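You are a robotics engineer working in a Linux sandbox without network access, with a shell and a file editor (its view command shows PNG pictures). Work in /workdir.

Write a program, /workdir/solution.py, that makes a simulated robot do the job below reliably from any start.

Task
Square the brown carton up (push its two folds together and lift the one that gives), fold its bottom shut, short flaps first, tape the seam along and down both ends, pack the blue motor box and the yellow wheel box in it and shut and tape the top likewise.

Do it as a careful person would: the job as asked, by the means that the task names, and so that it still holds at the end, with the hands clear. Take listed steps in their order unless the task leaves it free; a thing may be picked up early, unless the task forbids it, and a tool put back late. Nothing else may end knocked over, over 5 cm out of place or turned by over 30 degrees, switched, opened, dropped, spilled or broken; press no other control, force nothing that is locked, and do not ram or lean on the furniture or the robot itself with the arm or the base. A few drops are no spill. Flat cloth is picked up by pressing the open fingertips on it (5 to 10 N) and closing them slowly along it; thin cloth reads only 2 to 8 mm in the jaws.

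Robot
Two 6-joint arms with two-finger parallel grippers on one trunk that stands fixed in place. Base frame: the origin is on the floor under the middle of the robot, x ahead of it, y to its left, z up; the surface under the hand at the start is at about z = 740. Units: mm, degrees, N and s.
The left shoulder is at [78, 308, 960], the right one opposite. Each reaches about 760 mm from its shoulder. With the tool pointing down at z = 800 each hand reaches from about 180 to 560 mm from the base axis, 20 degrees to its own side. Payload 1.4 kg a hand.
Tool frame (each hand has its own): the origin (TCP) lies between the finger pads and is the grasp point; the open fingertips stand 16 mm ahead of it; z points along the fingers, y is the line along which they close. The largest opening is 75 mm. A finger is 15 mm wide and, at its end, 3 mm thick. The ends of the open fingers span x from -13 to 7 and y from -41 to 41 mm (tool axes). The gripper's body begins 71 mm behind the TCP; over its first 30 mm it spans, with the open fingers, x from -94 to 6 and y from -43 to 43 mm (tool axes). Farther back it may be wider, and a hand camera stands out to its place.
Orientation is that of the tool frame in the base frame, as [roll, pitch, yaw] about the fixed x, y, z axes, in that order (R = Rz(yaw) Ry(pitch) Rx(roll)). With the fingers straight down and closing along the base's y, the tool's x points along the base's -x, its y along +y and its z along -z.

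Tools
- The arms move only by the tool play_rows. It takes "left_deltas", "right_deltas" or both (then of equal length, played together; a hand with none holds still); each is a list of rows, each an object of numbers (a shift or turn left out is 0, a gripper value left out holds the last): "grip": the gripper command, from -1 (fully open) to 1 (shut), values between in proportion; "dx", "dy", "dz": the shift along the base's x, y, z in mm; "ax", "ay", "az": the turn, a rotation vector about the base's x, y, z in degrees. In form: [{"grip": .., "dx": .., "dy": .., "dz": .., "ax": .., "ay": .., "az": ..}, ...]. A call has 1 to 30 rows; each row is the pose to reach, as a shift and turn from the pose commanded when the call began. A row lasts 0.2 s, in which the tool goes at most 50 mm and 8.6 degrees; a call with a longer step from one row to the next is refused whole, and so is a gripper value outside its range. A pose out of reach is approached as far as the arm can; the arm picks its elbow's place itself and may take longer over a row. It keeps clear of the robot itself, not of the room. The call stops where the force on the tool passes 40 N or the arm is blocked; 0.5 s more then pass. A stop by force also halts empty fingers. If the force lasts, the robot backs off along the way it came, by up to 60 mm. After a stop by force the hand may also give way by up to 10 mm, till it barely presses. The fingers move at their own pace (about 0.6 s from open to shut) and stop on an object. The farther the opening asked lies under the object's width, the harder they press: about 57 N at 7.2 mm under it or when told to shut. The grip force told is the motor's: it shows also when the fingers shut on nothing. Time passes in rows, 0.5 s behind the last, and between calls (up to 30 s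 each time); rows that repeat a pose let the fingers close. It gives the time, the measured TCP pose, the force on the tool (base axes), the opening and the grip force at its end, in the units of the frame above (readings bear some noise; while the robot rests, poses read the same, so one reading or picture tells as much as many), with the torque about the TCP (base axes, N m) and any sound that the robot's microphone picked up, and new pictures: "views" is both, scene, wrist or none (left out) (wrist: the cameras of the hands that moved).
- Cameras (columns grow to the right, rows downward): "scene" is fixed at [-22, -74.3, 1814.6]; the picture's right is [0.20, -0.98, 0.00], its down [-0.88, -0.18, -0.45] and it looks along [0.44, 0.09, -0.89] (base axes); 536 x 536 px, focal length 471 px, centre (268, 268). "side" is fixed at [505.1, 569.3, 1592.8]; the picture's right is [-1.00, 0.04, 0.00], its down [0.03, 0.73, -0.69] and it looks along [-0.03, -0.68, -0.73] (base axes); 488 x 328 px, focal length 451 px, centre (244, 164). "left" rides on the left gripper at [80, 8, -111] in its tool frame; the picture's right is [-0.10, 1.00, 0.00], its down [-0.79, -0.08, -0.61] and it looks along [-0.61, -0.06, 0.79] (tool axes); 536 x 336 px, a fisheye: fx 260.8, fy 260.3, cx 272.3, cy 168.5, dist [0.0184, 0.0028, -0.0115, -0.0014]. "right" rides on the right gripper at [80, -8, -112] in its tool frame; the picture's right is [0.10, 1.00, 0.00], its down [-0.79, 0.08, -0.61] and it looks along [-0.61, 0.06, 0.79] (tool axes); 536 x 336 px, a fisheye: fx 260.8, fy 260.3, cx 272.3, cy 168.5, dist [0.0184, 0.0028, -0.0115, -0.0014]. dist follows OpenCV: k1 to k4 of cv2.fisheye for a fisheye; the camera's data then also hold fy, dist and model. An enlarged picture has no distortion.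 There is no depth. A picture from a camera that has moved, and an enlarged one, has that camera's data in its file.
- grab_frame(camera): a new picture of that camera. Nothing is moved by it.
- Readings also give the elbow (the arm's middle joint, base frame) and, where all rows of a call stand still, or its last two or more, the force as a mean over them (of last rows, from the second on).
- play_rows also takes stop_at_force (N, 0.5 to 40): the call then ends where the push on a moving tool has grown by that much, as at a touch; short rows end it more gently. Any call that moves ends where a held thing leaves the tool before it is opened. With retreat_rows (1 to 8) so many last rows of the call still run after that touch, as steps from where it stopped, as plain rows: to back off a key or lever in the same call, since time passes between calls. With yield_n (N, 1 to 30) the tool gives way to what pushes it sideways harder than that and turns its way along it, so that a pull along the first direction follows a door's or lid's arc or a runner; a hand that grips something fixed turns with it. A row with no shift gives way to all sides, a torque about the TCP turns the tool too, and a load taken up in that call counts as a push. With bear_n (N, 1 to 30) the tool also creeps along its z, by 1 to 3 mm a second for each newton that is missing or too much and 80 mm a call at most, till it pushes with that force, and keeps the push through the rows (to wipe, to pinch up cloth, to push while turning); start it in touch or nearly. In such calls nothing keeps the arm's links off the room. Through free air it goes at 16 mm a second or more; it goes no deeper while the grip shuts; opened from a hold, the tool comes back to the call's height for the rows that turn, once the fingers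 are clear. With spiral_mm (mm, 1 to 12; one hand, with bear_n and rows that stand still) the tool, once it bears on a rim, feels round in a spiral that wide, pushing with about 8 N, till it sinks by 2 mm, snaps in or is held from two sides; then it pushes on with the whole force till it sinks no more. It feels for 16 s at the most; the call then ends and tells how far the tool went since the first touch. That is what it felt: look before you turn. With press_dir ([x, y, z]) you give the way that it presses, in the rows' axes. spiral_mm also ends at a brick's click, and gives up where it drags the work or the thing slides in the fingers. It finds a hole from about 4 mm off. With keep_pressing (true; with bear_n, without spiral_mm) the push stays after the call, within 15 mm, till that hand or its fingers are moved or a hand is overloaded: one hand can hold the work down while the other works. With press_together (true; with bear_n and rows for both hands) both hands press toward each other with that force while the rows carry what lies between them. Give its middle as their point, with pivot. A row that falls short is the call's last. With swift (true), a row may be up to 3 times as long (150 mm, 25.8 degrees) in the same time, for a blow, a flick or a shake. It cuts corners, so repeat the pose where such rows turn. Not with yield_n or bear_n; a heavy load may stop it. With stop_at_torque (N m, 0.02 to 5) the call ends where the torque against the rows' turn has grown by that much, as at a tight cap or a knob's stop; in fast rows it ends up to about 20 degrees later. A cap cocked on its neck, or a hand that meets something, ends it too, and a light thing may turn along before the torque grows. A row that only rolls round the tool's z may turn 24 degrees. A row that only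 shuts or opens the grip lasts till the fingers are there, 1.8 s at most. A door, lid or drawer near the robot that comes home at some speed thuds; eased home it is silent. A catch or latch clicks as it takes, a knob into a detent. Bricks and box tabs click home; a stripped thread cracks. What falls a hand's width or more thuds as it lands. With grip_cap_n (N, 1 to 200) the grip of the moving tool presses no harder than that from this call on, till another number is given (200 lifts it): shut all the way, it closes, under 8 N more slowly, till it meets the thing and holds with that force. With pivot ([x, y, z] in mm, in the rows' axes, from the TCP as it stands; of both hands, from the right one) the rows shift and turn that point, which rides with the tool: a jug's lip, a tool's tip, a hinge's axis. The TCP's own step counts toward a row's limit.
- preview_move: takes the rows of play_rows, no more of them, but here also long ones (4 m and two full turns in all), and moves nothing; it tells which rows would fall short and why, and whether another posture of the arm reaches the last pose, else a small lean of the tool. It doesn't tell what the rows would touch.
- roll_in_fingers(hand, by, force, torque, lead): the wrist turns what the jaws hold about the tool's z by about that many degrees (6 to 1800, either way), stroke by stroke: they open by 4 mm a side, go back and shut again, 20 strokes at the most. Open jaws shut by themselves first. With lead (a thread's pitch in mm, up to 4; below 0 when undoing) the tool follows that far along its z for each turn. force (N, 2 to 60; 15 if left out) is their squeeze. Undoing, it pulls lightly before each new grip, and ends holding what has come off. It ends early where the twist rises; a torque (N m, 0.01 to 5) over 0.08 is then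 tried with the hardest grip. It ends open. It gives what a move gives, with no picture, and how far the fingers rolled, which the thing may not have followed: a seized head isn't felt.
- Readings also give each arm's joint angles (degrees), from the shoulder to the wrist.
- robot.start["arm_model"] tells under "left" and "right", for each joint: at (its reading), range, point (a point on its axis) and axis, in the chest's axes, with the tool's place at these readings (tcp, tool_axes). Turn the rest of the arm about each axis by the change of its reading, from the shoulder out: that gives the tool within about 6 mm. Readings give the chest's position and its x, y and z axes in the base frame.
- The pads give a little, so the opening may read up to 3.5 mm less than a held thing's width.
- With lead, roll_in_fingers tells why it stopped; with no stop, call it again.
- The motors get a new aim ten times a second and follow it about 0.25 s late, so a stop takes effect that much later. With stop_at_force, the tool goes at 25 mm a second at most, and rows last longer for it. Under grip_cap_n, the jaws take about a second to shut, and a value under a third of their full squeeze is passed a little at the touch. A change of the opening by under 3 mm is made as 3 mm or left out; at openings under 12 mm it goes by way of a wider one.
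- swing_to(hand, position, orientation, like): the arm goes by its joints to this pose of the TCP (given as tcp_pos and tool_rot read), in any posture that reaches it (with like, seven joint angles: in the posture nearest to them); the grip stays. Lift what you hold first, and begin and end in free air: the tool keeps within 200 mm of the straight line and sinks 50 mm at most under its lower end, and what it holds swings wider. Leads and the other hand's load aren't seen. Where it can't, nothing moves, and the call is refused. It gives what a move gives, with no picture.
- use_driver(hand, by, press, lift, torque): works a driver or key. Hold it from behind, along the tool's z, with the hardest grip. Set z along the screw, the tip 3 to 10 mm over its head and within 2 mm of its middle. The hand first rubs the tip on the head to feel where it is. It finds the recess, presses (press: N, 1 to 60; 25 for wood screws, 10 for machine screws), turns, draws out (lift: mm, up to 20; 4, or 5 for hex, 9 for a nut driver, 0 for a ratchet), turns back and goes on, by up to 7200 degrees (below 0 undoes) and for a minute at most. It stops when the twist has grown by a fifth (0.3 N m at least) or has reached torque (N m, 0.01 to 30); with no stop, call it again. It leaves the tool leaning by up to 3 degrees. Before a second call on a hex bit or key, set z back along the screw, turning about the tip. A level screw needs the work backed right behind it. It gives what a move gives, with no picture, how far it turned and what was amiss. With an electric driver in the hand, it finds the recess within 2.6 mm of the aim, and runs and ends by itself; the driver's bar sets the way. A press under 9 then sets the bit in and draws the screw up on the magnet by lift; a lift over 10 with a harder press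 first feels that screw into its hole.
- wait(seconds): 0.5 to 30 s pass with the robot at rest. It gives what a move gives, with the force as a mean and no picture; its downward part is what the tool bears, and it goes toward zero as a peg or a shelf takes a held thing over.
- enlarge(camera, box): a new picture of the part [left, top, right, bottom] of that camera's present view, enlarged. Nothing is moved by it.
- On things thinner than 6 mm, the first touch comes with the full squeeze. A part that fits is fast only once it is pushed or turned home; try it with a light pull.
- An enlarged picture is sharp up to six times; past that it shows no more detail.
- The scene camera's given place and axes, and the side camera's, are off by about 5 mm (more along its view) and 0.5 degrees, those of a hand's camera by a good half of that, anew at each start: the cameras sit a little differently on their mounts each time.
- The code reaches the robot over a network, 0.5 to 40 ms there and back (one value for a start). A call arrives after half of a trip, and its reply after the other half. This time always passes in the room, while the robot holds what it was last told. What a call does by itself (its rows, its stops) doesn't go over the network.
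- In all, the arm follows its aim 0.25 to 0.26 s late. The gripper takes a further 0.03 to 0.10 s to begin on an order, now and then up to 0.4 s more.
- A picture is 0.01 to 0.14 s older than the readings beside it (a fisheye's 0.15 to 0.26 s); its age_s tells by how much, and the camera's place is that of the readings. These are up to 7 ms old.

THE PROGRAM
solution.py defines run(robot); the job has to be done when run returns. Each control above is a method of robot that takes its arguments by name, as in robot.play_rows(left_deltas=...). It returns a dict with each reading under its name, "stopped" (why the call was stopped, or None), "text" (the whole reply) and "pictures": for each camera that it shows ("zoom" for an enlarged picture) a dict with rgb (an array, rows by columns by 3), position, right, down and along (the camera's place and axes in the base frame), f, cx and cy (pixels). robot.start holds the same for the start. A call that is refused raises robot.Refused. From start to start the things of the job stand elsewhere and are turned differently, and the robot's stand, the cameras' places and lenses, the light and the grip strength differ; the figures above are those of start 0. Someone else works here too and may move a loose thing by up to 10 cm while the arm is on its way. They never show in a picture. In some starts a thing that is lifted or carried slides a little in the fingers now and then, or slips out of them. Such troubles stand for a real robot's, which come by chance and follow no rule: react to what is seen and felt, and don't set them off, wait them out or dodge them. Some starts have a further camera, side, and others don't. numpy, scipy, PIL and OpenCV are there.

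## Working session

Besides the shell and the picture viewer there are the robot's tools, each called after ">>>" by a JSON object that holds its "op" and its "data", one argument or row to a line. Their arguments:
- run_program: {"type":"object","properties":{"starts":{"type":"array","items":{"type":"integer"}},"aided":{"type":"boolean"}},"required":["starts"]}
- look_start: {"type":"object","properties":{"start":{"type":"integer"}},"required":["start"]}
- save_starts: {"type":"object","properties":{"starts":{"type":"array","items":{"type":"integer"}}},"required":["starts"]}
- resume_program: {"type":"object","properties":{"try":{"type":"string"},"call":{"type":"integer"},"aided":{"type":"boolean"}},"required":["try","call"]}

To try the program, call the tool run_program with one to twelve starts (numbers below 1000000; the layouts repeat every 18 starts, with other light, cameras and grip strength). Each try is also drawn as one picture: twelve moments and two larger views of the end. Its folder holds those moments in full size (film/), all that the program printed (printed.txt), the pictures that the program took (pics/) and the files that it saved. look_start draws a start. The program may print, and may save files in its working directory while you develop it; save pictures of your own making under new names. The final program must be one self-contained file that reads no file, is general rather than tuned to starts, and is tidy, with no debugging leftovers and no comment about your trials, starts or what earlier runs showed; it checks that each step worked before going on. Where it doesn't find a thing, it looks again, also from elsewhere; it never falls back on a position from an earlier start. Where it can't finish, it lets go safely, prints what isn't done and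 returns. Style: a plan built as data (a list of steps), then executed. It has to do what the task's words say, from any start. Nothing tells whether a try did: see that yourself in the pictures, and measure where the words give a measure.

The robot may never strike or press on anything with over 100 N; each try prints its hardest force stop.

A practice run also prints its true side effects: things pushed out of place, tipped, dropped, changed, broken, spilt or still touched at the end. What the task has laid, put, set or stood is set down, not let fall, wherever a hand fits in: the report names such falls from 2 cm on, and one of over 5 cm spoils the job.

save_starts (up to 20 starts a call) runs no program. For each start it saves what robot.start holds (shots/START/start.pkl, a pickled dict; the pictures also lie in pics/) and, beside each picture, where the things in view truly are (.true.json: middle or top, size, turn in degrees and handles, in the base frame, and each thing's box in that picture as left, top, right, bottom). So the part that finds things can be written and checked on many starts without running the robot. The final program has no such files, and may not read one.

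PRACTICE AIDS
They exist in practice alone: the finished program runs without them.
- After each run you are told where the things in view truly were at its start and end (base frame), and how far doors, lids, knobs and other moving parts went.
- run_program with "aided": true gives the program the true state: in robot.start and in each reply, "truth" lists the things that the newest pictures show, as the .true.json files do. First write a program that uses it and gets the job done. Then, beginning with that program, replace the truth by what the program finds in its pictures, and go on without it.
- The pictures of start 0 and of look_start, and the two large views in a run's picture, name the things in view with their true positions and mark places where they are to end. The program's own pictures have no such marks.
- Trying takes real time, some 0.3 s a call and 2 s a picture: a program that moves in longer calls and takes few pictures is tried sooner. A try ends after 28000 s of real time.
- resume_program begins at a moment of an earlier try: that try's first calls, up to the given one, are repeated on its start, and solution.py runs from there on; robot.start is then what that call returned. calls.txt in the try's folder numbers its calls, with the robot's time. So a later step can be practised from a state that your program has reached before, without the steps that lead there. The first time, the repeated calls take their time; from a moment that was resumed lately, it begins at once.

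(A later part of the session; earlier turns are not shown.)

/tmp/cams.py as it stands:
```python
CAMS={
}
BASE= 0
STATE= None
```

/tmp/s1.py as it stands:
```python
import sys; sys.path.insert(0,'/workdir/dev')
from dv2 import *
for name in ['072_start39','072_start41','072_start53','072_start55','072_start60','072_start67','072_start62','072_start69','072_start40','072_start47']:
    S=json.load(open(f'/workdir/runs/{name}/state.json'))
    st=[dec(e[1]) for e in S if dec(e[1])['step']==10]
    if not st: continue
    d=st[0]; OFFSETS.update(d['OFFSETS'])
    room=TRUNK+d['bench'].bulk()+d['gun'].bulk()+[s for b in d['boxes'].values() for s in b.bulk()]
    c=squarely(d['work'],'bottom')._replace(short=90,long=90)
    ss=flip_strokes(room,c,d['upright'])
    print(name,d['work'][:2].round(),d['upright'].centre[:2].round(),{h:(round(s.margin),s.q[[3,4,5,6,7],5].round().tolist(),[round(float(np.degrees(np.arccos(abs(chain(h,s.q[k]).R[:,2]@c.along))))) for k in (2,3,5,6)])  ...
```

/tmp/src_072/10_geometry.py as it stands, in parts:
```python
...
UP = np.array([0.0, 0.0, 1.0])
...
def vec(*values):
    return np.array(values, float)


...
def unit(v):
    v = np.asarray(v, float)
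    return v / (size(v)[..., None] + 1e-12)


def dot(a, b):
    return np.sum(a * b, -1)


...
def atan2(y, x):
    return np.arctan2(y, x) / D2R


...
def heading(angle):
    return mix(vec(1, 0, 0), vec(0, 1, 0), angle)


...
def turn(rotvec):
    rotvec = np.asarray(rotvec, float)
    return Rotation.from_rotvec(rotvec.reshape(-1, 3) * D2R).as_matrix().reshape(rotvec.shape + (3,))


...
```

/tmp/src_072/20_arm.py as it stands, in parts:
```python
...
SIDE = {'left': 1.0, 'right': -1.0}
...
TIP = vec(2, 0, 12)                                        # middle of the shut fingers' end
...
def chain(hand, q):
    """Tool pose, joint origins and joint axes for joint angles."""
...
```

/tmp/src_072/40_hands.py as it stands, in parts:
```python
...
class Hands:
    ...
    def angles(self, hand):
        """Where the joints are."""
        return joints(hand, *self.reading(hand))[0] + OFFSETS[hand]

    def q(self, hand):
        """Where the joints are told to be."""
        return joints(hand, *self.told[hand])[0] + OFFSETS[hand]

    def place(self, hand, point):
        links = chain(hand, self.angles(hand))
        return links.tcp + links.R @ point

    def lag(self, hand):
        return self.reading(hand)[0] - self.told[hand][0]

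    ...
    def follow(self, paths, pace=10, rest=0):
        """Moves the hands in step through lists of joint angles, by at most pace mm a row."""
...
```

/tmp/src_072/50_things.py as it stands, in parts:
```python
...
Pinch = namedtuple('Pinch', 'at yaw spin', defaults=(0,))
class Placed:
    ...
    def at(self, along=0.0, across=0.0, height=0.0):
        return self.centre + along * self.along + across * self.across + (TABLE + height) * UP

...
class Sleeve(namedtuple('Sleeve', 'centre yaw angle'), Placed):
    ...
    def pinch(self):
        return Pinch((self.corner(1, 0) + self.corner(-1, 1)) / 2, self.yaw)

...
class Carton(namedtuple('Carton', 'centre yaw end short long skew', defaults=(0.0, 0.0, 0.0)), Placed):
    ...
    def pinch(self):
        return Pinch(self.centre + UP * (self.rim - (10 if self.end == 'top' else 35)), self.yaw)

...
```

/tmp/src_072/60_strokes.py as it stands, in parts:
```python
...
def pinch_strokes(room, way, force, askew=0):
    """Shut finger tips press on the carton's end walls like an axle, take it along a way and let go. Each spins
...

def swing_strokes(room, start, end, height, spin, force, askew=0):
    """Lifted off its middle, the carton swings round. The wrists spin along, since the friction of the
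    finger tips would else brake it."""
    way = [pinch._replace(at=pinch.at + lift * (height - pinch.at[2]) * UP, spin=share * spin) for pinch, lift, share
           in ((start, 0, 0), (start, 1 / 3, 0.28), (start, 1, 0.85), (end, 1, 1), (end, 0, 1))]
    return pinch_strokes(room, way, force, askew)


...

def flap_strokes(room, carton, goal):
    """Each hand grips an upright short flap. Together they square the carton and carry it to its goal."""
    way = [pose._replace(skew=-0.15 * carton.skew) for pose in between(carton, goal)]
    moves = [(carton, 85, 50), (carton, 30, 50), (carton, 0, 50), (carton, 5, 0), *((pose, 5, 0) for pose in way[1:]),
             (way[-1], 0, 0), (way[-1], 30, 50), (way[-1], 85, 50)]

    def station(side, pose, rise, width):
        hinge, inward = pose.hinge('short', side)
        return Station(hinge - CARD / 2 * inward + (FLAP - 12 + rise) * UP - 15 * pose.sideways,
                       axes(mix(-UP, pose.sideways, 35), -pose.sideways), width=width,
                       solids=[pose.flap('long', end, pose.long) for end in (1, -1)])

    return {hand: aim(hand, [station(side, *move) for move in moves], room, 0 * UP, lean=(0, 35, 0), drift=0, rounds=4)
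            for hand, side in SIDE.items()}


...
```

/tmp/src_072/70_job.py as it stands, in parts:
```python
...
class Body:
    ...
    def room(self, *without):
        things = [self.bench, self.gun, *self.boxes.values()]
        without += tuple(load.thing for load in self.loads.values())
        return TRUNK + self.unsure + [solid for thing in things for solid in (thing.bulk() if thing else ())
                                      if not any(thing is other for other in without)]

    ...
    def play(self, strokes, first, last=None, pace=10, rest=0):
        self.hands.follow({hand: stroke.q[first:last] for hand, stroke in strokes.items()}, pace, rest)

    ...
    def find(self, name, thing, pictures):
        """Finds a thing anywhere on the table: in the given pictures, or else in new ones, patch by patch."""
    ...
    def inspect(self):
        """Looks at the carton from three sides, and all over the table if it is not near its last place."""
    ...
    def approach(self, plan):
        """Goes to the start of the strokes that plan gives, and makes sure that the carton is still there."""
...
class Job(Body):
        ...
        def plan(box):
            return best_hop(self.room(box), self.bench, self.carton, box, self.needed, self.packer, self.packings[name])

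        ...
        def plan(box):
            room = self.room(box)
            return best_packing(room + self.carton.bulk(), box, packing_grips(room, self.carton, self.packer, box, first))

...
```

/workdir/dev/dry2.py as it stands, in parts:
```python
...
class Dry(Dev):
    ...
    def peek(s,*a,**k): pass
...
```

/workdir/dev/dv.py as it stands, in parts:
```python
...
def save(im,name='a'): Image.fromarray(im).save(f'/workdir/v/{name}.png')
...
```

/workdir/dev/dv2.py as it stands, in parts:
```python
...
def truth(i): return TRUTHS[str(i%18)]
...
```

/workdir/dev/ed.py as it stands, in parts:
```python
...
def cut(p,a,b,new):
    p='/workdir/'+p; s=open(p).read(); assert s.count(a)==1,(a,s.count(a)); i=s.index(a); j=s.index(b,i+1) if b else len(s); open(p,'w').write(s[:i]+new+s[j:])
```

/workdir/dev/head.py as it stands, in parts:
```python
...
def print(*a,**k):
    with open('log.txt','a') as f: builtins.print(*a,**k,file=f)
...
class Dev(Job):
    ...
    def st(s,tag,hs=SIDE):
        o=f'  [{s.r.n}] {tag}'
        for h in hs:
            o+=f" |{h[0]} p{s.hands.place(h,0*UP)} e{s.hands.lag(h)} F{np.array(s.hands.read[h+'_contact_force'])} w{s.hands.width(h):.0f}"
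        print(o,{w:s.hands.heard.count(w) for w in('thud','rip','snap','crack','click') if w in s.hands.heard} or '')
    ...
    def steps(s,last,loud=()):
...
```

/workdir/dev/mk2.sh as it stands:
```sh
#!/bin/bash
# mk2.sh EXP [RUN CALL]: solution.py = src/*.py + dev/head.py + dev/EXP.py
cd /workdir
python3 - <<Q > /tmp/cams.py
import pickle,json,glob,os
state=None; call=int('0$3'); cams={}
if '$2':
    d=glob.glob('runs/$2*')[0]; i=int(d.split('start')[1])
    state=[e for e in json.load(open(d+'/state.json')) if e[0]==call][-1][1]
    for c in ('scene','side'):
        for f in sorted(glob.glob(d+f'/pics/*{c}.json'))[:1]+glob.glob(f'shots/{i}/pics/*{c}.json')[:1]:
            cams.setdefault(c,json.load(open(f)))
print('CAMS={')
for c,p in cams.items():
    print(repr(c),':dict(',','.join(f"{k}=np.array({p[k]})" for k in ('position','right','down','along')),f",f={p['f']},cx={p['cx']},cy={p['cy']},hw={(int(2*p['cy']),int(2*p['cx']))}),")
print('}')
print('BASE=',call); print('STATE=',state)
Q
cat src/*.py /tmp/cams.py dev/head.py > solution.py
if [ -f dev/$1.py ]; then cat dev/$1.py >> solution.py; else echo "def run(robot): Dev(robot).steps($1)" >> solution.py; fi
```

```bash
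cd /workdir; sed -i 's/dec(e/_dec(e/g; s/from dv2 import \*/from dv2 import *; from dv2 import _dec/' /tmp/s1.py; python3 /tmp/s1.py; python3 - <<'E'
from PIL import Image
ims=[Image.open(f'/workdir/runs/{r}').convert('RGB').resize((560,560)) for r in ('072_start69/x03.png','072_start62/x05.png')]
o=Image.new('RGB',(1120,560)); [o.paste(i,(560*k,0)) for k,i in enumerate(ims)]; o.save('/workdir/v/a.png')
E
```

```text
072_start39 [ 396. -148.] [364. -44.] {'left': (11, [-43.0, 1.0, 94.0, 108.0, 107.0], [16, 15, 16, 20]), 'right': (7, [-79.0, -33.0, 55.0, 109.0, 109.0], [16, 15, 16, 19])}
072_start41 [468. -52.] [452. -60.] {'left': (11, [-51.0, -10.0, 78.0, 103.0, 101.0], [16, 15, 16, 16]), 'right': (10, [-62.0, -15.0, 78.0, 104.0, 107.0], [16, 15, 16, 16])}
072_start53 [456. -64.] [400.  -8.] {'left': (12, [-46.0, -2.0, 89.0, 105.0, 103.0], [16, 14, 16, 19]), 'right': (10, [-63.0, -19.0, 70.0, 107.0, 107.0], [16, 14, 16, 15])}
072_start55 [ 504. -148.] [ 496. -156.] {'left': (11, [-61.0, -14.0, 81.0, 108.0, 108.0], [16, 14, 16, 15]), 'right': (11, [-47.0, -6.0, 83.0, 106.0, 104.0], [16, 15, 16, 16])}
072_start60 [ 504. -136.] [ 496. -160.] {'left': (11, [-64.0, -17.0, 78.0, 105.0, 106.0], [16, 14, 16, 14]), 'right': (11, [-49.0, -6.0, 84.0, 104.0, 103.0], [16, 15, 16, 16])}
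072_start67 [420. -76.] [380. -28.] {'left': (12, [-48.0, -5.0, 86.0, 103.0, 102.0], [16, 15, 16, 16]), 'right': (9, [-77.0, -30.0, 60.0, 101.0, 104.0], [16, 14, 16, 16])}
072_start62 [468. -52.] [452. -60.] {'left': (9, [-46.0, -5.0, 84.0, 109.0, 106.0], [16, 15, 16, 16]), 'right': (9, [-62.0, -15.0, 77.0, 103.0, 106.0], [16, 15, 16, 16])}
072_start69 [468. -52.] [452. -68.] {'left': (11, [-53.0, -11.0, 77.0, 104.0, 101.0], [16, 15, 16, 16]), 'right': (10, [-54.0, -9.0, 83.0, 105.0, 106.0], [16, 15, 16, 16])}
072_start40 [ 348. -196.] [340. -60.] {'left': (11, [-35.0, 5.0, 95.0, 104.0, 101.0], [12, 12, 16, 22]), 'right': (9, [-11.0, 8.0, 48.0, 85.0, 83.0], [16, 15, 16, 24])}
072_start47 [468. -16.] [436. -40.] {'left': (5, [-41.0, -4.0, 71.0, 94.0, 95.0], [16, 14, 15, 13]), 'right': (6, [13.0, 14.0, 14.0, 12.0, 13.0], [16, 15, 15, 17])}
```

View /workdir/v/a.png

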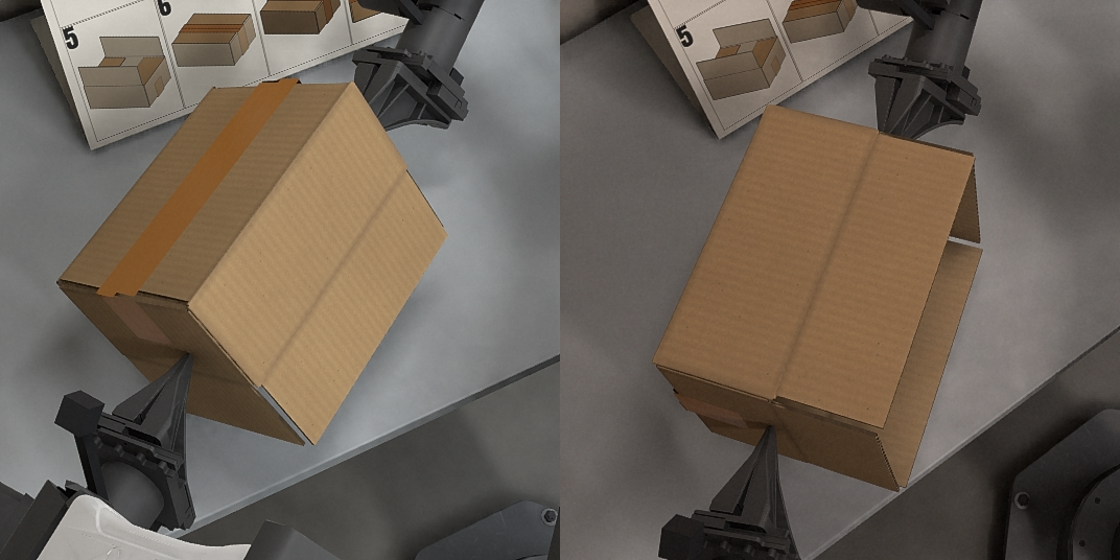

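```bash
cd /workdir; cat > /tmp/s2.py <<'E'
import json,re,numpy as np,sys
np.set_printoptions(precision=0,suppress=True,linewidth=200)
for name in sys.argv[1:]:
    d=f'/workdir/runs/{name}'
    log=open(d+'/log.txt').read()
    i=log.find('] 10 turn')
    if i<0: continue
    for m in re.finditer(r'\[(\d+)\] hanging \|l p\[([^\]]*)\].*\|r p\[([^\]]*)\]',log[i:]):
        n=int(m[1]); L,R=(np.array(m[k].split(),float) for k in (2,3))
        T=[t for t in map(json.loads,open(d+'/truth.jsonl')) if t[0]==n+1][0][2]
        T={t['name']:t for t in T}
        print(name,n,L,R)
        for k in ('brown carton','brown carton back wall','brown carton left wall','brown carton right wall'):
            if k in T: print('   ',k,T[k].get('centre'),T[k].get('yaw'),T[k].get('tilt'))
E
python3 /tmp/s2.py 072_start69 072_start62 072_start60 072_start39 072_start41 072_start53 072_start55 072_start67 072_start47; grep -h gauge runs/072_start{69,62,60,39}/log.txt
```

```text
072_start69 410 [484.  69. 904.] [ 440. -206.  898.]
    brown carton [431.0, -71.0, 954.0] -103.0 128
    brown carton back wall [565.0, -96.0, 848.0] None None
    brown carton left wall [525.0, 35.0, 901.0] None None
    brown carton right wall [472.0, -202.0, 901.0] None None
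072_start62 411 [481.  77. 897.] [ 442. -199.  899.]
    brown carton [517.0, -80.0, 959.0] -100.0 172
    brown carton back wall [495.0, -68.0, 787.0] None None
    brown carton left wall [526.0, 46.0, 877.0] None None
    brown carton right wall [485.0, -194.0, 870.0] None None
072_start60 377 [543. -31. 900.] [ 464. -294.  901.]
    brown carton [566.0, -195.0, 887.0] -108.0 112
    brown carton back wall [413.0, -144.0, 822.0] None None
    brown carton left wall [526.0, -54.0, 857.0] None None
    brown carton right wall [452.0, -286.0, 852.0] None None
072_start39 423 [387.  92. 900.] [ 360. -184.  900.]
    brown carton [450.0, -51.0, 870.0] -99.0 94
    brown carton back wall [278.0, -30.0, 857.0] None None
    brown carton left wall [382.0, 79.0, 877.0] None None
    brown carton right wall [345.0, -160.0, 850.0] None None
072_start41 394 [479.  75. 899.] [ 441. -199.  899.]
    brown carton [539.0, -76.0, 887.0] -98.0 108
    brown carton back wall [376.0, -46.0, 833.0] None None
    brown carton left wall [475.0, 60.0, 866.0] None None
    brown carton right wall [440.0, -181.0, 854.0] None None
072_start53 382 [415. 130. 899.] [ 403. -147.  900.]
    brown carton [471.0, -9.0, 868.0] -93.0 92
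    brown carton back wall [297.0, 1.0, 863.0] None None
    brown carton left wall [391.0, 117.0, 866.0] None None
    brown carton right wall [377.0, -126.0, 866.0] None None
072_start55 456 [542. -26. 898.] [ 465. -290.  900.]
    brown carton [578.0, -180.0, 892.0] -106.0 114
    brown carton back wall [426.0, -136.0, 822.0] None None
    brown carton left wall [535.0, -41.0, 859.0] None None
    brown carton right wall [469.0, -275.0, 856.0] None None
072_start67 438 [400. 108. 898.] [ 378. -168.  900.]
    brown carton [463.0, -31.0, 875.0] -95.0 98
    brown carton back wall [292.0, -20.0, 849.0] None None
    brown carton left wall [389.0, 96.0, 863.0] None None
    brown carton right wall [366.0, -147.0, 861.0] None None
072_start47 1084 [457.  97. 901.] [ 432. -178.  901.]
    brown carton [535.0, -36.0, 879.0] -90.0 106
    brown carton back wall [368.0, -32.0, 830.0] None None
    brown carton left wall [452.0, 87.0, 859.0] None None
    brown carton right wall [452.0, -156.0, 850.0] None None
   gauge 1.1 [2. 5. 0.] res  [ 1. -0. -1.  0. -0. -1.  0.  1.]
   gauge 1.3 [-7.  6.  0.] res  [-1. -3.  2.  1. -0.  2. -1.  0.]
   gauge 1.3 [10. 11.  0.] res  [ 1. -3.  0.  1. -1.  1. -0.  1.]
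   gauge -0.3 [ 5. -0.  0.] res  [-0. -1.  1. -1. -1.  1.  0.  1.]
```

```bash
cd /workdir; cat > dev/h2.py <<'E'
def rel(s):
    T=s.r.T; out=''
    if 'brown carton' not in T: return 'no truth'
    P=lambda n:turn(UP*s.gauge[0])@vec(*T['brown carton'+n]['centre'])+s.gauge[1]
    try:
        c=(P('')+P(' back wall'))/2; ac=unit(P(' back wall')-P('')); al=unit(P(' left wall')-P(' right wall')); up=np.cross(ac,al)
    except KeyError as e: return 'missing '+str(e)+' t%s'%T['brown carton'].get('tilt')
    rot=atan2(-ac[2],dot(ac,heading(80-90)))
    return f'rot {rot:.0f} c {c} '+' '.join(f"{h[0]} {vec(*(dot(s.hands.place(h,TIP)-c,v) for v in (al,ac,up)))} e{s.hands.lag(h)} cone {np.degrees(np.arccos(abs(chain(h,s.hands.angles(h)).R[:,2]@al))):.0f} q6 {s.hands.angles(h)[5]:.0f}" for h in SIDE)
class X(Dev):
    def swing(s,plan,goal):
        strokes=s.approach(lambda:plan(s.room(),s.carton,goal))
        s.carton,s.maybe=goal,[s.carton]
        s.play(strokes,1,4,pace=6,rest=2); s.peek(force=True); print(rel(s))
        for k,n in ((4,3),(5,5),(6,2)):
            for u in np.linspace(0,1,n+1)[1:]:
                s.hands.follow({h:st.q[k-1]*(1-u)+st.q[k]*u for h,st in strokes.items()},7); s.peek(force=True); print(k,'%.1f'%u,rel(s))
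        s.play(strokes,7,-2,pace=6,rest=2); s.play(strokes,-2); s.inspect()
def run(robot): X(robot).steps(11)
E
bash dev/mk2.sh h2 072_start69 370
```

```text
(no output)
```

>>> {"op": "resume_program", "data": {
  "try": "072_start69",
  "call": 370,
  "aided": true
}}

```text
start 69: the program ran to its end; ended at 892 s after 75 calls; force stops 0; side effects: none; picture: runs/073_start69/film.png
truly, at the start (base frame, mm): brown carton middle [470.0, -138.0, 742.0], turned -135.0 degrees; blue motor box middle [746.0, -37.0, 764.0], turned -169.0 degrees; brown carton inside top [439.0, -106.0, 828.0], turned -135.0 degrees; yellow wheel box middle [548.0, 137.0, 760.0], turned 106.0 degrees; brown carton back bottom flap middle [284.0, -192.0, 752.0], turned to 0.0 degrees (shut 90.0, open 0.0); brown carton right bottom flap middle [262.0, -219.0, 745.0], turned to -0.0 degrees (shut 90.0, open 0.0); brown carton back wall middle [350.0, -258.0, 752.0], turned to 178.0 degrees (shut 90.0, open 0.0); brown carton right wall middle [325.0, -283.0, 745.0], turned to 2.0 degrees (shut 90.0, open 0.0); brown carton front bottom flap middle [404.0, -71.0, 742.0], turned to 0.0 degrees (shut 90.0, open 0.0); brown carton left bottom flap middle [431.0, -49.0, 749.0], turned to 0.0 degrees (shut 90.0, open 0.0); brown carton back top flap middle [417.0, -324.0, 752.0], turned to 0.0 degrees (shut 90.0, open 0.0); brown carton right top flap middle [389.0, -346.0, 745.0], turned to -0.0 degrees (shut 90.0, open 0.0); brown carton left wall middle [495.0, -113.0, 749.0], turned to 2.0 degrees (shut 90.0, open 0.0); brown carton front top flap middle [537.0, -204.0, 742.0], turned to 0.0 degrees (shut 90.0, open 0.0); brown carton left top flap middle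 [559.0, -176.0, 749.0], turned to 0.0 degrees (shut 90.0, open 0.0); red tape gun middle [183.0, -460.0, 769.0], turned -35.0 degrees
truly, at the end (base frame, mm): brown carton middle [517.0, -87.0, 792.0], turned -97.0 degrees; blue motor box middle [284.0, -703.0, 764.0], turned 138.0 degrees; brown carton inside top [431.0, -76.0, 748.0], turned -97.0 degrees; yellow wheel box middle [158.0, -698.0, 760.0], turned 105.0 degrees; brown carton left top flap middle [447.0, 47.0, 882.0], turned to 0.9 degrees (shut 90.0, open 0.0); brown carton right top flap middle [416.0, -194.0, 882.0], turned to -0.1 degrees (shut 90.0, open 0.0); brown carton left wall middle [447.0, 48.0, 792.0], turned to 91.7 degrees (shut 90.0, open 0.0); brown carton back top flap middle [347.0, -60.0, 886.0], turned to 1.1 degrees (shut 90.0, open 0.0); red tape gun middle [131.0, -564.0, 769.0], turned 1.0 degrees; brown carton right wall middle [416.0, -194.0, 792.0], turned to 91.7 degrees (shut 90.0, open 0.0); brown carton back wall middle [346.0, -59.0, 792.0], turned to 88.3 degrees (shut 90.0, open 0.0); brown carton left bottom flap middle [440.0, 5.0, 746.0], turned to 89.9 degrees (shut 90.0, open 0.0); leaflet middle [621.0, -409.0, 873.0], turned -135.0 degrees
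truly, parts that move: brown carton back bottom flap turns from 90 (shut) to 0 (open) degrees: 0 at the start, -1.5 to 90.3 on the way, 90.1 at the end; brown carton right bottom flap turns from 90 (shut) to 0 (open) degrees: -0 at the start, -0.1 to 153 on the way, 89.9 at the end; brown carton back wall turns from 90 (shut) to 0 (open) degrees: 178 at the start, 45 to 178 on the way, 88.3 at the end; brown carton right wall turns from 90 (shut) to 0 (open) degrees: 2 at the start, 2 to 135.1 on the way, 91.7 at the end; brown carton front bottom flap turns from 90 (shut) to 0 (open) degrees: 0 at the start, -1.5 to 90.4 on the way, 90.2 at the end; brown carton left bottom flap turns from 90 (shut) to 0 (open) degrees: 0 at the start, -1 to 147.3 on the way, 89.9 at the end; brown carton back top flap turns from 90 (shut) to 0 (open) degrees: 0 at the start, -0.5 to 1.8 on the way, 1.1 at the end; brown carton right top flap turns from 90 (shut) to 0 (open) degrees: -0 at the start, -0.1 to -0 on the way, -0.1 at the end
[445] end t=891
```

```bash
cd /workdir; grep -v "^     x" runs/073_start69/log.txt | cut -c1-220
```

```text
[370] 10 turn the carton over t=778
   couple_strokes
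  [377] still [470. -52.] 143 ['bottom', 90, 90, 0] seen 0.97 share 0.92 ERR [ 8. -0.] 0.6 <<<
  [387] carton [467. -50.] 140 ['bottom', 90, 90, 0] seen 0.98 share 0.92 ERR [5. 1.] -2.4 w 91/91 B 90/92/90/90 T 1/-/0/1 t90
  [397] carton [485. -50.] 81 ['bottom', 90, 90, 0] seen 0.99 share 0.92 ERR [1. 4.] -0.2 w 91/91 B 90/92/90/90 T 1/0/0/- t90
  [413] carton [485. -51.] 82 ['bottom', 90, 90, 0] seen 0.98 share 0.92 ERR [2. 4.] 0.7 w 91/91 B 90/92/90/90 T 1/0/0/- t90
rot -0 c [485. -54. 876.] l [131.  -9. -38.] e[ 5.  7. -2.] cone 16 q6 -60 r [-124.  -21.  -41.] e[-1. -5. -5.] cone 16 q6 -48
4 0.3 rot 0 c [486. -54. 876.] l [131. -13. -38.] e[ 5.  6. -6.] cone 17 q6 -48 r [-124.  -23.  -40.] e[-1. -4. -8.] cone 17 q6 -33
4 0.7 rot 3 c [488. -55. 882.] l [131. -14. -38.] e[ 4.  6. -5.] cone 16 q6 -35 r [-124.  -25.  -37.] e[-2. -4. -7.] cone 18 q6 -19
4 1.0 rot 5 c [500. -58. 884.] l [130. -34. -31.] e[ 3.  5. -5.] cone 18 q6 -21 r [-124.  -25.  -35.] e[-1. -4. -7.] cone 18 q6 -3
5 0.2 rot 13 c [496. -57. 894.] l [130. -33. -38.] e[ 3.  6. -7.] cone 18 q6 -3 r [-123.  -25.  -33.] e[-1. -3. -8.] cone 18 q6 15
5 0.4 rot 21 c [499. -56. 902.] l [129. -35. -40.] e[ 3.  7. -8.] cone 20 q6 14 r [-123.  -27.  -34.] e[-0. -4. -6.] cone 17 q6 33
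5 0.6 rot 36 c [504. -57. 903.] l [129. -31. -45.] e[ 3.  7. -6.] cone 18 q6 32 r [-124.  -27.  -33.] e[-1. -4. -5.] cone 17 q6 53
5 0.8 rot 96 c [490. -55. 860.] l [130. -36. -31.] e[ 3.  7. -5.] cone 21 q6 50 r [-123.  -28.  -30.] e[-0. -4. -5.] cone 13 q6 73
5 1.0 rot 116 c [480. -54. 855.] l [130. -35. -28.] e[ 2.  5. -3.] cone 19 q6 68 r [-124.  -30.  -29.] e[-0. -3. -4.] cone 14 q6 91
6 0.5 rot 128 c [468. -61. 856.] l [129. -34. -26.] e[ 3.  6. -2.] cone 18 q6 86 r [-124.  -30.  -30.] e[-0. -2. -3.] cone 15 q6 97
6 1.0 rot 140 c [453. -71. 855.] l [130. -36. -24.] e[ 3.  5. -4.] cone 18 q6 104 r [-124.  -30.  -30.] e[-0. -3. -2.] cone 15 q6 104
  [445] carton [436. -68.] 84 ['top', 0, 0, 0] seen 0.98 share 0.93 ERR [4. 2.] -0.4 w 91/91 B 89/-/-/- T 0/0/-/1 t90
[445] end t=891
```

```bash
cd /workdir; python3 - <<'E'
import sys; sys.path.insert(0,'dev')
from ed import *
p='src/60_strokes.py'
cut(p,'def swing_strokes(','def flap_strokes(','''def swing_strokes(room, start, end, height, spins, force, askew=0):
    """Lifted off its middle, the carton tips over its far edge and swings round. The wrists keep pace with it,
    since the finger tips would else brake it and creep along its walls."""
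    way = [pinch._replace(at=pinch.at + lift * (height - pinch.at[2]) * UP, spin=spin) for pinch, lift, spin
           in zip((start, start, start, end, end), (0, 1 / 3, 1, 1, 0), (0, *spins, spins[-1]))]
    return pinch_strokes(room, way, force, askew)


def stand_strokes(room, sleeve, goal):
    """The lying carton swings round so that its bottom end is up."""
    start = sleeve.pinch._replace(at=sleeve.pinch.at - 39 * sleeve.across)
    return swing_strokes(room, start, Pinch(goal.at(0, -8, 175), goal.yaw), 962, (22, 80, 95), 4, 2)


def flip_strokes(room, carton, goal):
    """The standing carton swings right round."""
    start, end = Pinch(carton.at(0, -15, 96), carton.yaw), Pinch(goal.at(0, 10, 95), goal.yaw)
    return swing_strokes(room, start, end, 935, (15, 105, 175), 4.5)


''')
E
python3 /tmp/s1.py; bash dev/mk2.sh h2 072_start69 370
```

```text
072_start39 [ 396. -148.] [364. -44.] {'left': (11, [-44.0, -30.0, 52.0, 108.0, 108.0], [16, 15, 16, 20]), 'right': (7, [-73.0, -59.0, 21.0, 110.0, 109.0], [16, 15, 16, 20])}
072_start41 [468. -52.] [452. -60.] {'left': (11, [-52.0, -42.0, 37.0, 104.0, 101.0], [16, 15, 16, 16]), 'right': (9, [-58.0, -42.0, 40.0, 106.0, 108.0], [16, 15, 16, 16])}
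072_start53 [456. -64.] [400.  -8.] {'left': (12, [-42.0, -32.0, 48.0, 105.0, 102.0], [16, 14, 15, 19]), 'right': (10, [-62.0, -49.0, 30.0, 107.0, 107.0], [16, 14, 15, 15])}
072_start55 [ 504. -148.] [ 496. -156.] {'left': (10, [-55.0, -42.0, 42.0, 110.0, 108.0], [16, 14, 15, 15]), 'right': (11, [-52.0, -39.0, 41.0, 106.0, 106.0], [16, 15, 16, 16])}
072_start60 [ 504. -136.] [ 496. -160.] {'left': (11, [-57.0, -45.0, 39.0, 106.0, 104.0], [16, 14, 15, 14]), 'right': (11, [-49.0, -37.0, 42.0, 104.0, 103.0], [16, 15, 16, 16])}
072_start67 [420. -76.] [380. -28.] {'left': (11, [-49.0, -37.0, 44.0, 103.0, 102.0], [16, 15, 16, 16]), 'right': (9, [-78.0, -61.0, 21.0, 100.0, 103.0], [16, 14, 15, 16])}
072_start62 [468. -52.] [452. -60.] {'left': (9, [-46.0, -35.0, 43.0, 109.0, 106.0], [16, 15, 16, 16]), 'right': (9, [-58.0, -43.0, 39.0, 106.0, 107.0], [16, 15, 16, 16])}
072_start69 [468. -52.] [452. -68.] {'left': (11, [-54.0, -43.0, 36.0, 104.0, 102.0], [16, 15, 16, 16]), 'right': (11, [-54.0, -39.0, 42.0, 105.0, 106.0], [16, 15, 16, 16])}
072_start40 [ 348. -196.] [340. -60.] {'left': (11, [-34.0, -24.0, 55.0, 105.0, 100.0], [12, 11, 13, 21]), 'right': (7, [-6.0, -0.0, 35.0, 94.0, 90.0], [16, 16, 16, 23])}
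072_start47 [468. -16.] [436. -40.] {'left': (5, [-43.0, -34.0, 7.0, 40.0, 42.0], [16, 14, 15, 13]), 'right': (6, [12.0, 13.0, 14.0, 12.0, 13.0], [16, 15, 15, 17])}
```

>>> {"op": "resume_program", "data": {
  "try": "072_start69",
  "call": 370,
  "aided": true
}}

```text
start 69: the program ran to its end; ended at 903 s after 82 calls; force stops 1, the hardest at 44 N; side effects: none; picture: runs/074_start69/film.png
truly, at the start (base frame, mm): brown carton middle [470.0, -138.0, 742.0], turned -135.0 degrees; blue motor box middle [746.0, -37.0, 764.0], turned -169.0 degrees; brown carton inside top [439.0, -106.0, 828.0], turned -135.0 degrees; yellow wheel box middle [548.0, 137.0, 760.0], turned 106.0 degrees; brown carton back bottom flap middle [284.0, -192.0, 752.0], turned to 0.0 degrees (shut 90.0, open 0.0); brown carton right bottom flap middle [262.0, -219.0, 745.0], turned to -0.0 degrees (shut 90.0, open 0.0); brown carton back wall middle [350.0, -258.0, 752.0], turned to 178.0 degrees (shut 90.0, open 0.0); brown carton right wall middle [325.0, -283.0, 745.0], turned to 2.0 degrees (shut 90.0, open 0.0); brown carton front bottom flap middle [404.0, -71.0, 742.0], turned to 0.0 degrees (shut 90.0, open 0.0); brown carton left bottom flap middle [431.0, -49.0, 749.0], turned to 0.0 degrees (shut 90.0, open 0.0); brown carton back top flap middle [417.0, -324.0, 752.0], turned to 0.0 degrees (shut 90.0, open 0.0); brown carton right top flap middle [389.0, -346.0, 745.0], turned to -0.0 degrees (shut 90.0, open 0.0); brown carton left wall middle [495.0, -113.0, 749.0], turned to 2.0 degrees (shut 90.0, open 0.0); brown carton front top flap middle [537.0, -204.0, 742.0], turned to 0.0 degrees (shut 90.0, open 0.0); brown carton left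 top flap middle [559.0, -176.0, 749.0], turned to 0.0 degrees (shut 90.0, open 0.0); red tape gun middle [183.0, -460.0, 769.0], turned -35.0 degrees
truly, at the end (base frame, mm): brown carton middle [395.0, -44.0, 876.0], turned -101.0 degrees; blue motor box middle [284.0, -703.0, 764.0], turned 138.0 degrees; brown carton inside top [480.0, -61.0, 921.0], turned -101.0 degrees; yellow wheel box middle [158.0, -698.0, 760.0], turned 105.0 degrees; brown carton left wall middle [504.0, 61.0, 876.0], turned to 91.7 degrees (shut 90.0, open 0.0); brown carton left bottom flap middle [497.0, 18.0, 923.0], turned to 90.0 degrees (shut 90.0, open 0.0); brown carton right wall middle [456.0, -178.0, 876.0], turned to 91.7 degrees (shut 90.0, open 0.0); brown carton right bottom flap middle [463.0, -135.0, 922.0], turned to 91.7 degrees (shut 90.0, open 0.0); brown carton front bottom flap middle [437.0, -52.0, 927.0], turned to 90.2 degrees (shut 90.0, open 0.0); red tape gun middle [131.0, -564.0, 769.0], turned 1.0 degrees; brown carton left top flap middle [504.0, 60.0, 787.0], turned to 0.8 degrees (shut 90.0, open 0.0); brown carton front top flap middle [395.0, -44.0, 783.0], turned to 0.4 degrees (shut 90.0, open 0.0); brown carton right top flap middle [456.0, -178.0, 787.0], turned to -0.1 degrees (shut 90.0, open 0.0); brown carton back bottom flap middle [523.0, -64.0, 927.0], turned to 90.1 degrees (shut 90.0, open 0.0)
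truly, parts that move: brown carton back bottom flap turns from 90 (shut) to 0 (open) degrees: 0 at the start, 0 to 90.3 on the way, 90.1 at the end; brown carton right bottom flap turns from 90 (shut) to 0 (open) degrees: -0 at the start, -0 to 92.7 on the way, 91.7 at the end; brown carton back wall turns from 90 (shut) to 0 (open) degrees: 178 at the start, 88.3 to 178 on the way, 88.3 at the end; brown carton right wall turns from 90 (shut) to 0 (open) degrees: 2 at the start, 2 to 91.7 on the way, 91.7 at the end; brown carton front bottom flap turns from 90 (shut) to 0 (open) degrees: 0 at the start, 0 to 90.3 on the way, 90.2 at the end; brown carton left bottom flap turns from 90 (shut) to 0 (open) degrees: 0 at the start, 0 to 90.5 on the way, 90 at the end; brown carton back top flap turns from 90 (shut) to 0 (open) degrees: 0 at the start, 0 to 1.8 on the way, 1.2 at the end; brown carton right top flap turns from 90 (shut) to 0 (open) degrees: -0 at the start, -0.1 to -0 on the way, -0.1 at the end
[452] end t=903
```

```bash
cd /workdir; grep -v "^     x" runs/074_start69/log.txt | cut -c1-220 | tail -14
```

```text
    self.hands.follow({hand: stroke.q[first:last] for hand, stroke in strokes.items()}, pace, rest)
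    
  line 452, in follow
    self.send({hand: poses[1:] + poses[-1:] * rest for hand, poses in rows.items()})
    
  line 436, in send
    raise Trouble(reply['stopped'] or 'a pose was out of reach')

TROUBLE in 10 : stopped in row 16 (left hand): the force on the tool passed its limit at 44 N (the readings are from after the stop); the commanded pose is now the me
  [438] now |l p[496.  71. 944.] e[0. 0. 0.] F[ 4. -0. 12.] w0 |r p[ 441. -202.  856.] e[0. 0. 0.] F[ 1. -2. -2.] w0 
   STOP None ['left hand out of reach, approached as far as the arm can: row 1 (row 1: joint 5 at its end (1 is at the shoulder); short by 15.0 mm and 7.0 degrees)']
   STOP None ['left hand out of reach, approached as far as the arm can: row 1 (row 1: joint 5 at its end (1 is at the shoulder); short by 24.0 mm and 2.0 degrees)']
  [452] carton [484. -51.] 80 ['top', 0, 0, 0] seen 0.99 share 0.92 ERR [3. 3.] -0.3 w 91/91 B 90/91/90/90 T 0/0/0/- t90
[452] end t=903
```

```bash
cd /workdir; grep -v "^     x" runs/074_start69/log.txt | cut -c1-220 | sed -n 4,22p
```

```text
  [397] carton [485. -51.] 82 ['bottom', 90, 90, 0] seen 0.99 share 0.92 ERR [0. 3.] 1.0 w 91/91 B 90/92/90/90 T 1/0/0/- t90
  [413] carton [485. -51.] 82 ['bottom', 90, 90, 0] seen 0.99 share 0.92 ERR [1. 3.] 1.0 w 91/91 B 90/92/90/90 T 1/0/0/- t90
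rot -0 c [485. -55. 876.] l [131. -14. -39.] e[ 5.  7. -3.] cone 16 q6 -58 r [-124.  -18.  -41.] e[-1. -5. -5.] cone 17 q6 -53
4 0.3 rot -0 c [482. -55. 879.] l [130. -14. -39.] e[ 5.  7. -7.] cone 16 q6 -54 r [-125.  -11.  -33.] e[-1. -5. -8.] cone 20 q6 -46
4 0.7 rot -0 c [480. -54. 876.] l [131. -14. -21.] e[ 4.  8. -6.] cone 18 q6 -52 r [-124.   -8.  -22.] e[-1. -5. -7.] cone 18 q6 -41
4 1.0 rot -0 c [480. -54. 876.] l [131. -14. -11.] e[ 4.  7. -7.] cone 18 q6 -48 r [-124.   -8.  -12.] e[-1. -4. -8.] cone 18 q6 -37
5 0.2 rot -0 c [479. -54. 877.] l [131. -21.   0.] e[ 3.  7. -6.] cone 18 q6 -32 r [-124.  -15.   -1.] e[-0. -3. -8.] cone 18 q6 -20
5 0.4 rot 0 c [476. -55. 882.] l [130. -22.  12.] e[ 3.  5. -7.] cone 20 q6 -16 r [-124.  -16.    6.] e[ 0. -4. -6.] cone 16 q6 -5
5 0.6 rot -0 c [467. -53. 877.] l [130. -15.  27.] e[ 1.  5. -6.] cone 18 q6 -1 r [-123.   -8.   29.] e[-1. -3. -6.] cone 18 q6 11
5 0.8 rot -0 c [470. -51. 879.] l [124. -11.  47.] e[ 1.  2. -1.] cone 17 q6 15 r [-124.   -8.   38.] e[-1. -1. -6.] cone 16 q6 29
5 1.0 rot -0 c [472. -49. 876.] l [122.  -5.  60.] e[-0.  0. -0.] cone 16 q6 31 r [-123.   -3.   59.] e[-1.  1. -1.] cone 16 q6 45
6 0.5 rot -0 c [472. -49. 876.] l [110.  -6.  68.] e[0. 1. 0.] cone 16 q6 68 r [-132.   -5.   67.] e[-0.  1. -1.] cone 17 q6 74
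6 1.0 rot -0 c [470. -51. 876.] l [104.  -5.  61.] e[1. 1. 2.] cone 15 q6 103 r [-142.   -8.   58.] e[-1.  1. -1.] cone 16 q6 105
   STOP stopped in row 16 (left hand): the force on the tool passed its limit at 44 N (the readings are from after the stop); the commanded pose is now the measured one ['stopped in row 16 (left hand): the force on the t
Could not turn the carton over: stopped in row 16 (left hand): the force on the tool passed its limit at 44 N (the readings are from after the stop); the commanded pose is now the measured one.
  line 2619, in swing
    s.play(strokes,7,-2,pace=6,rest=2); s.play(strokes,-2); s.inspect()
    
  line 1823, in play
```

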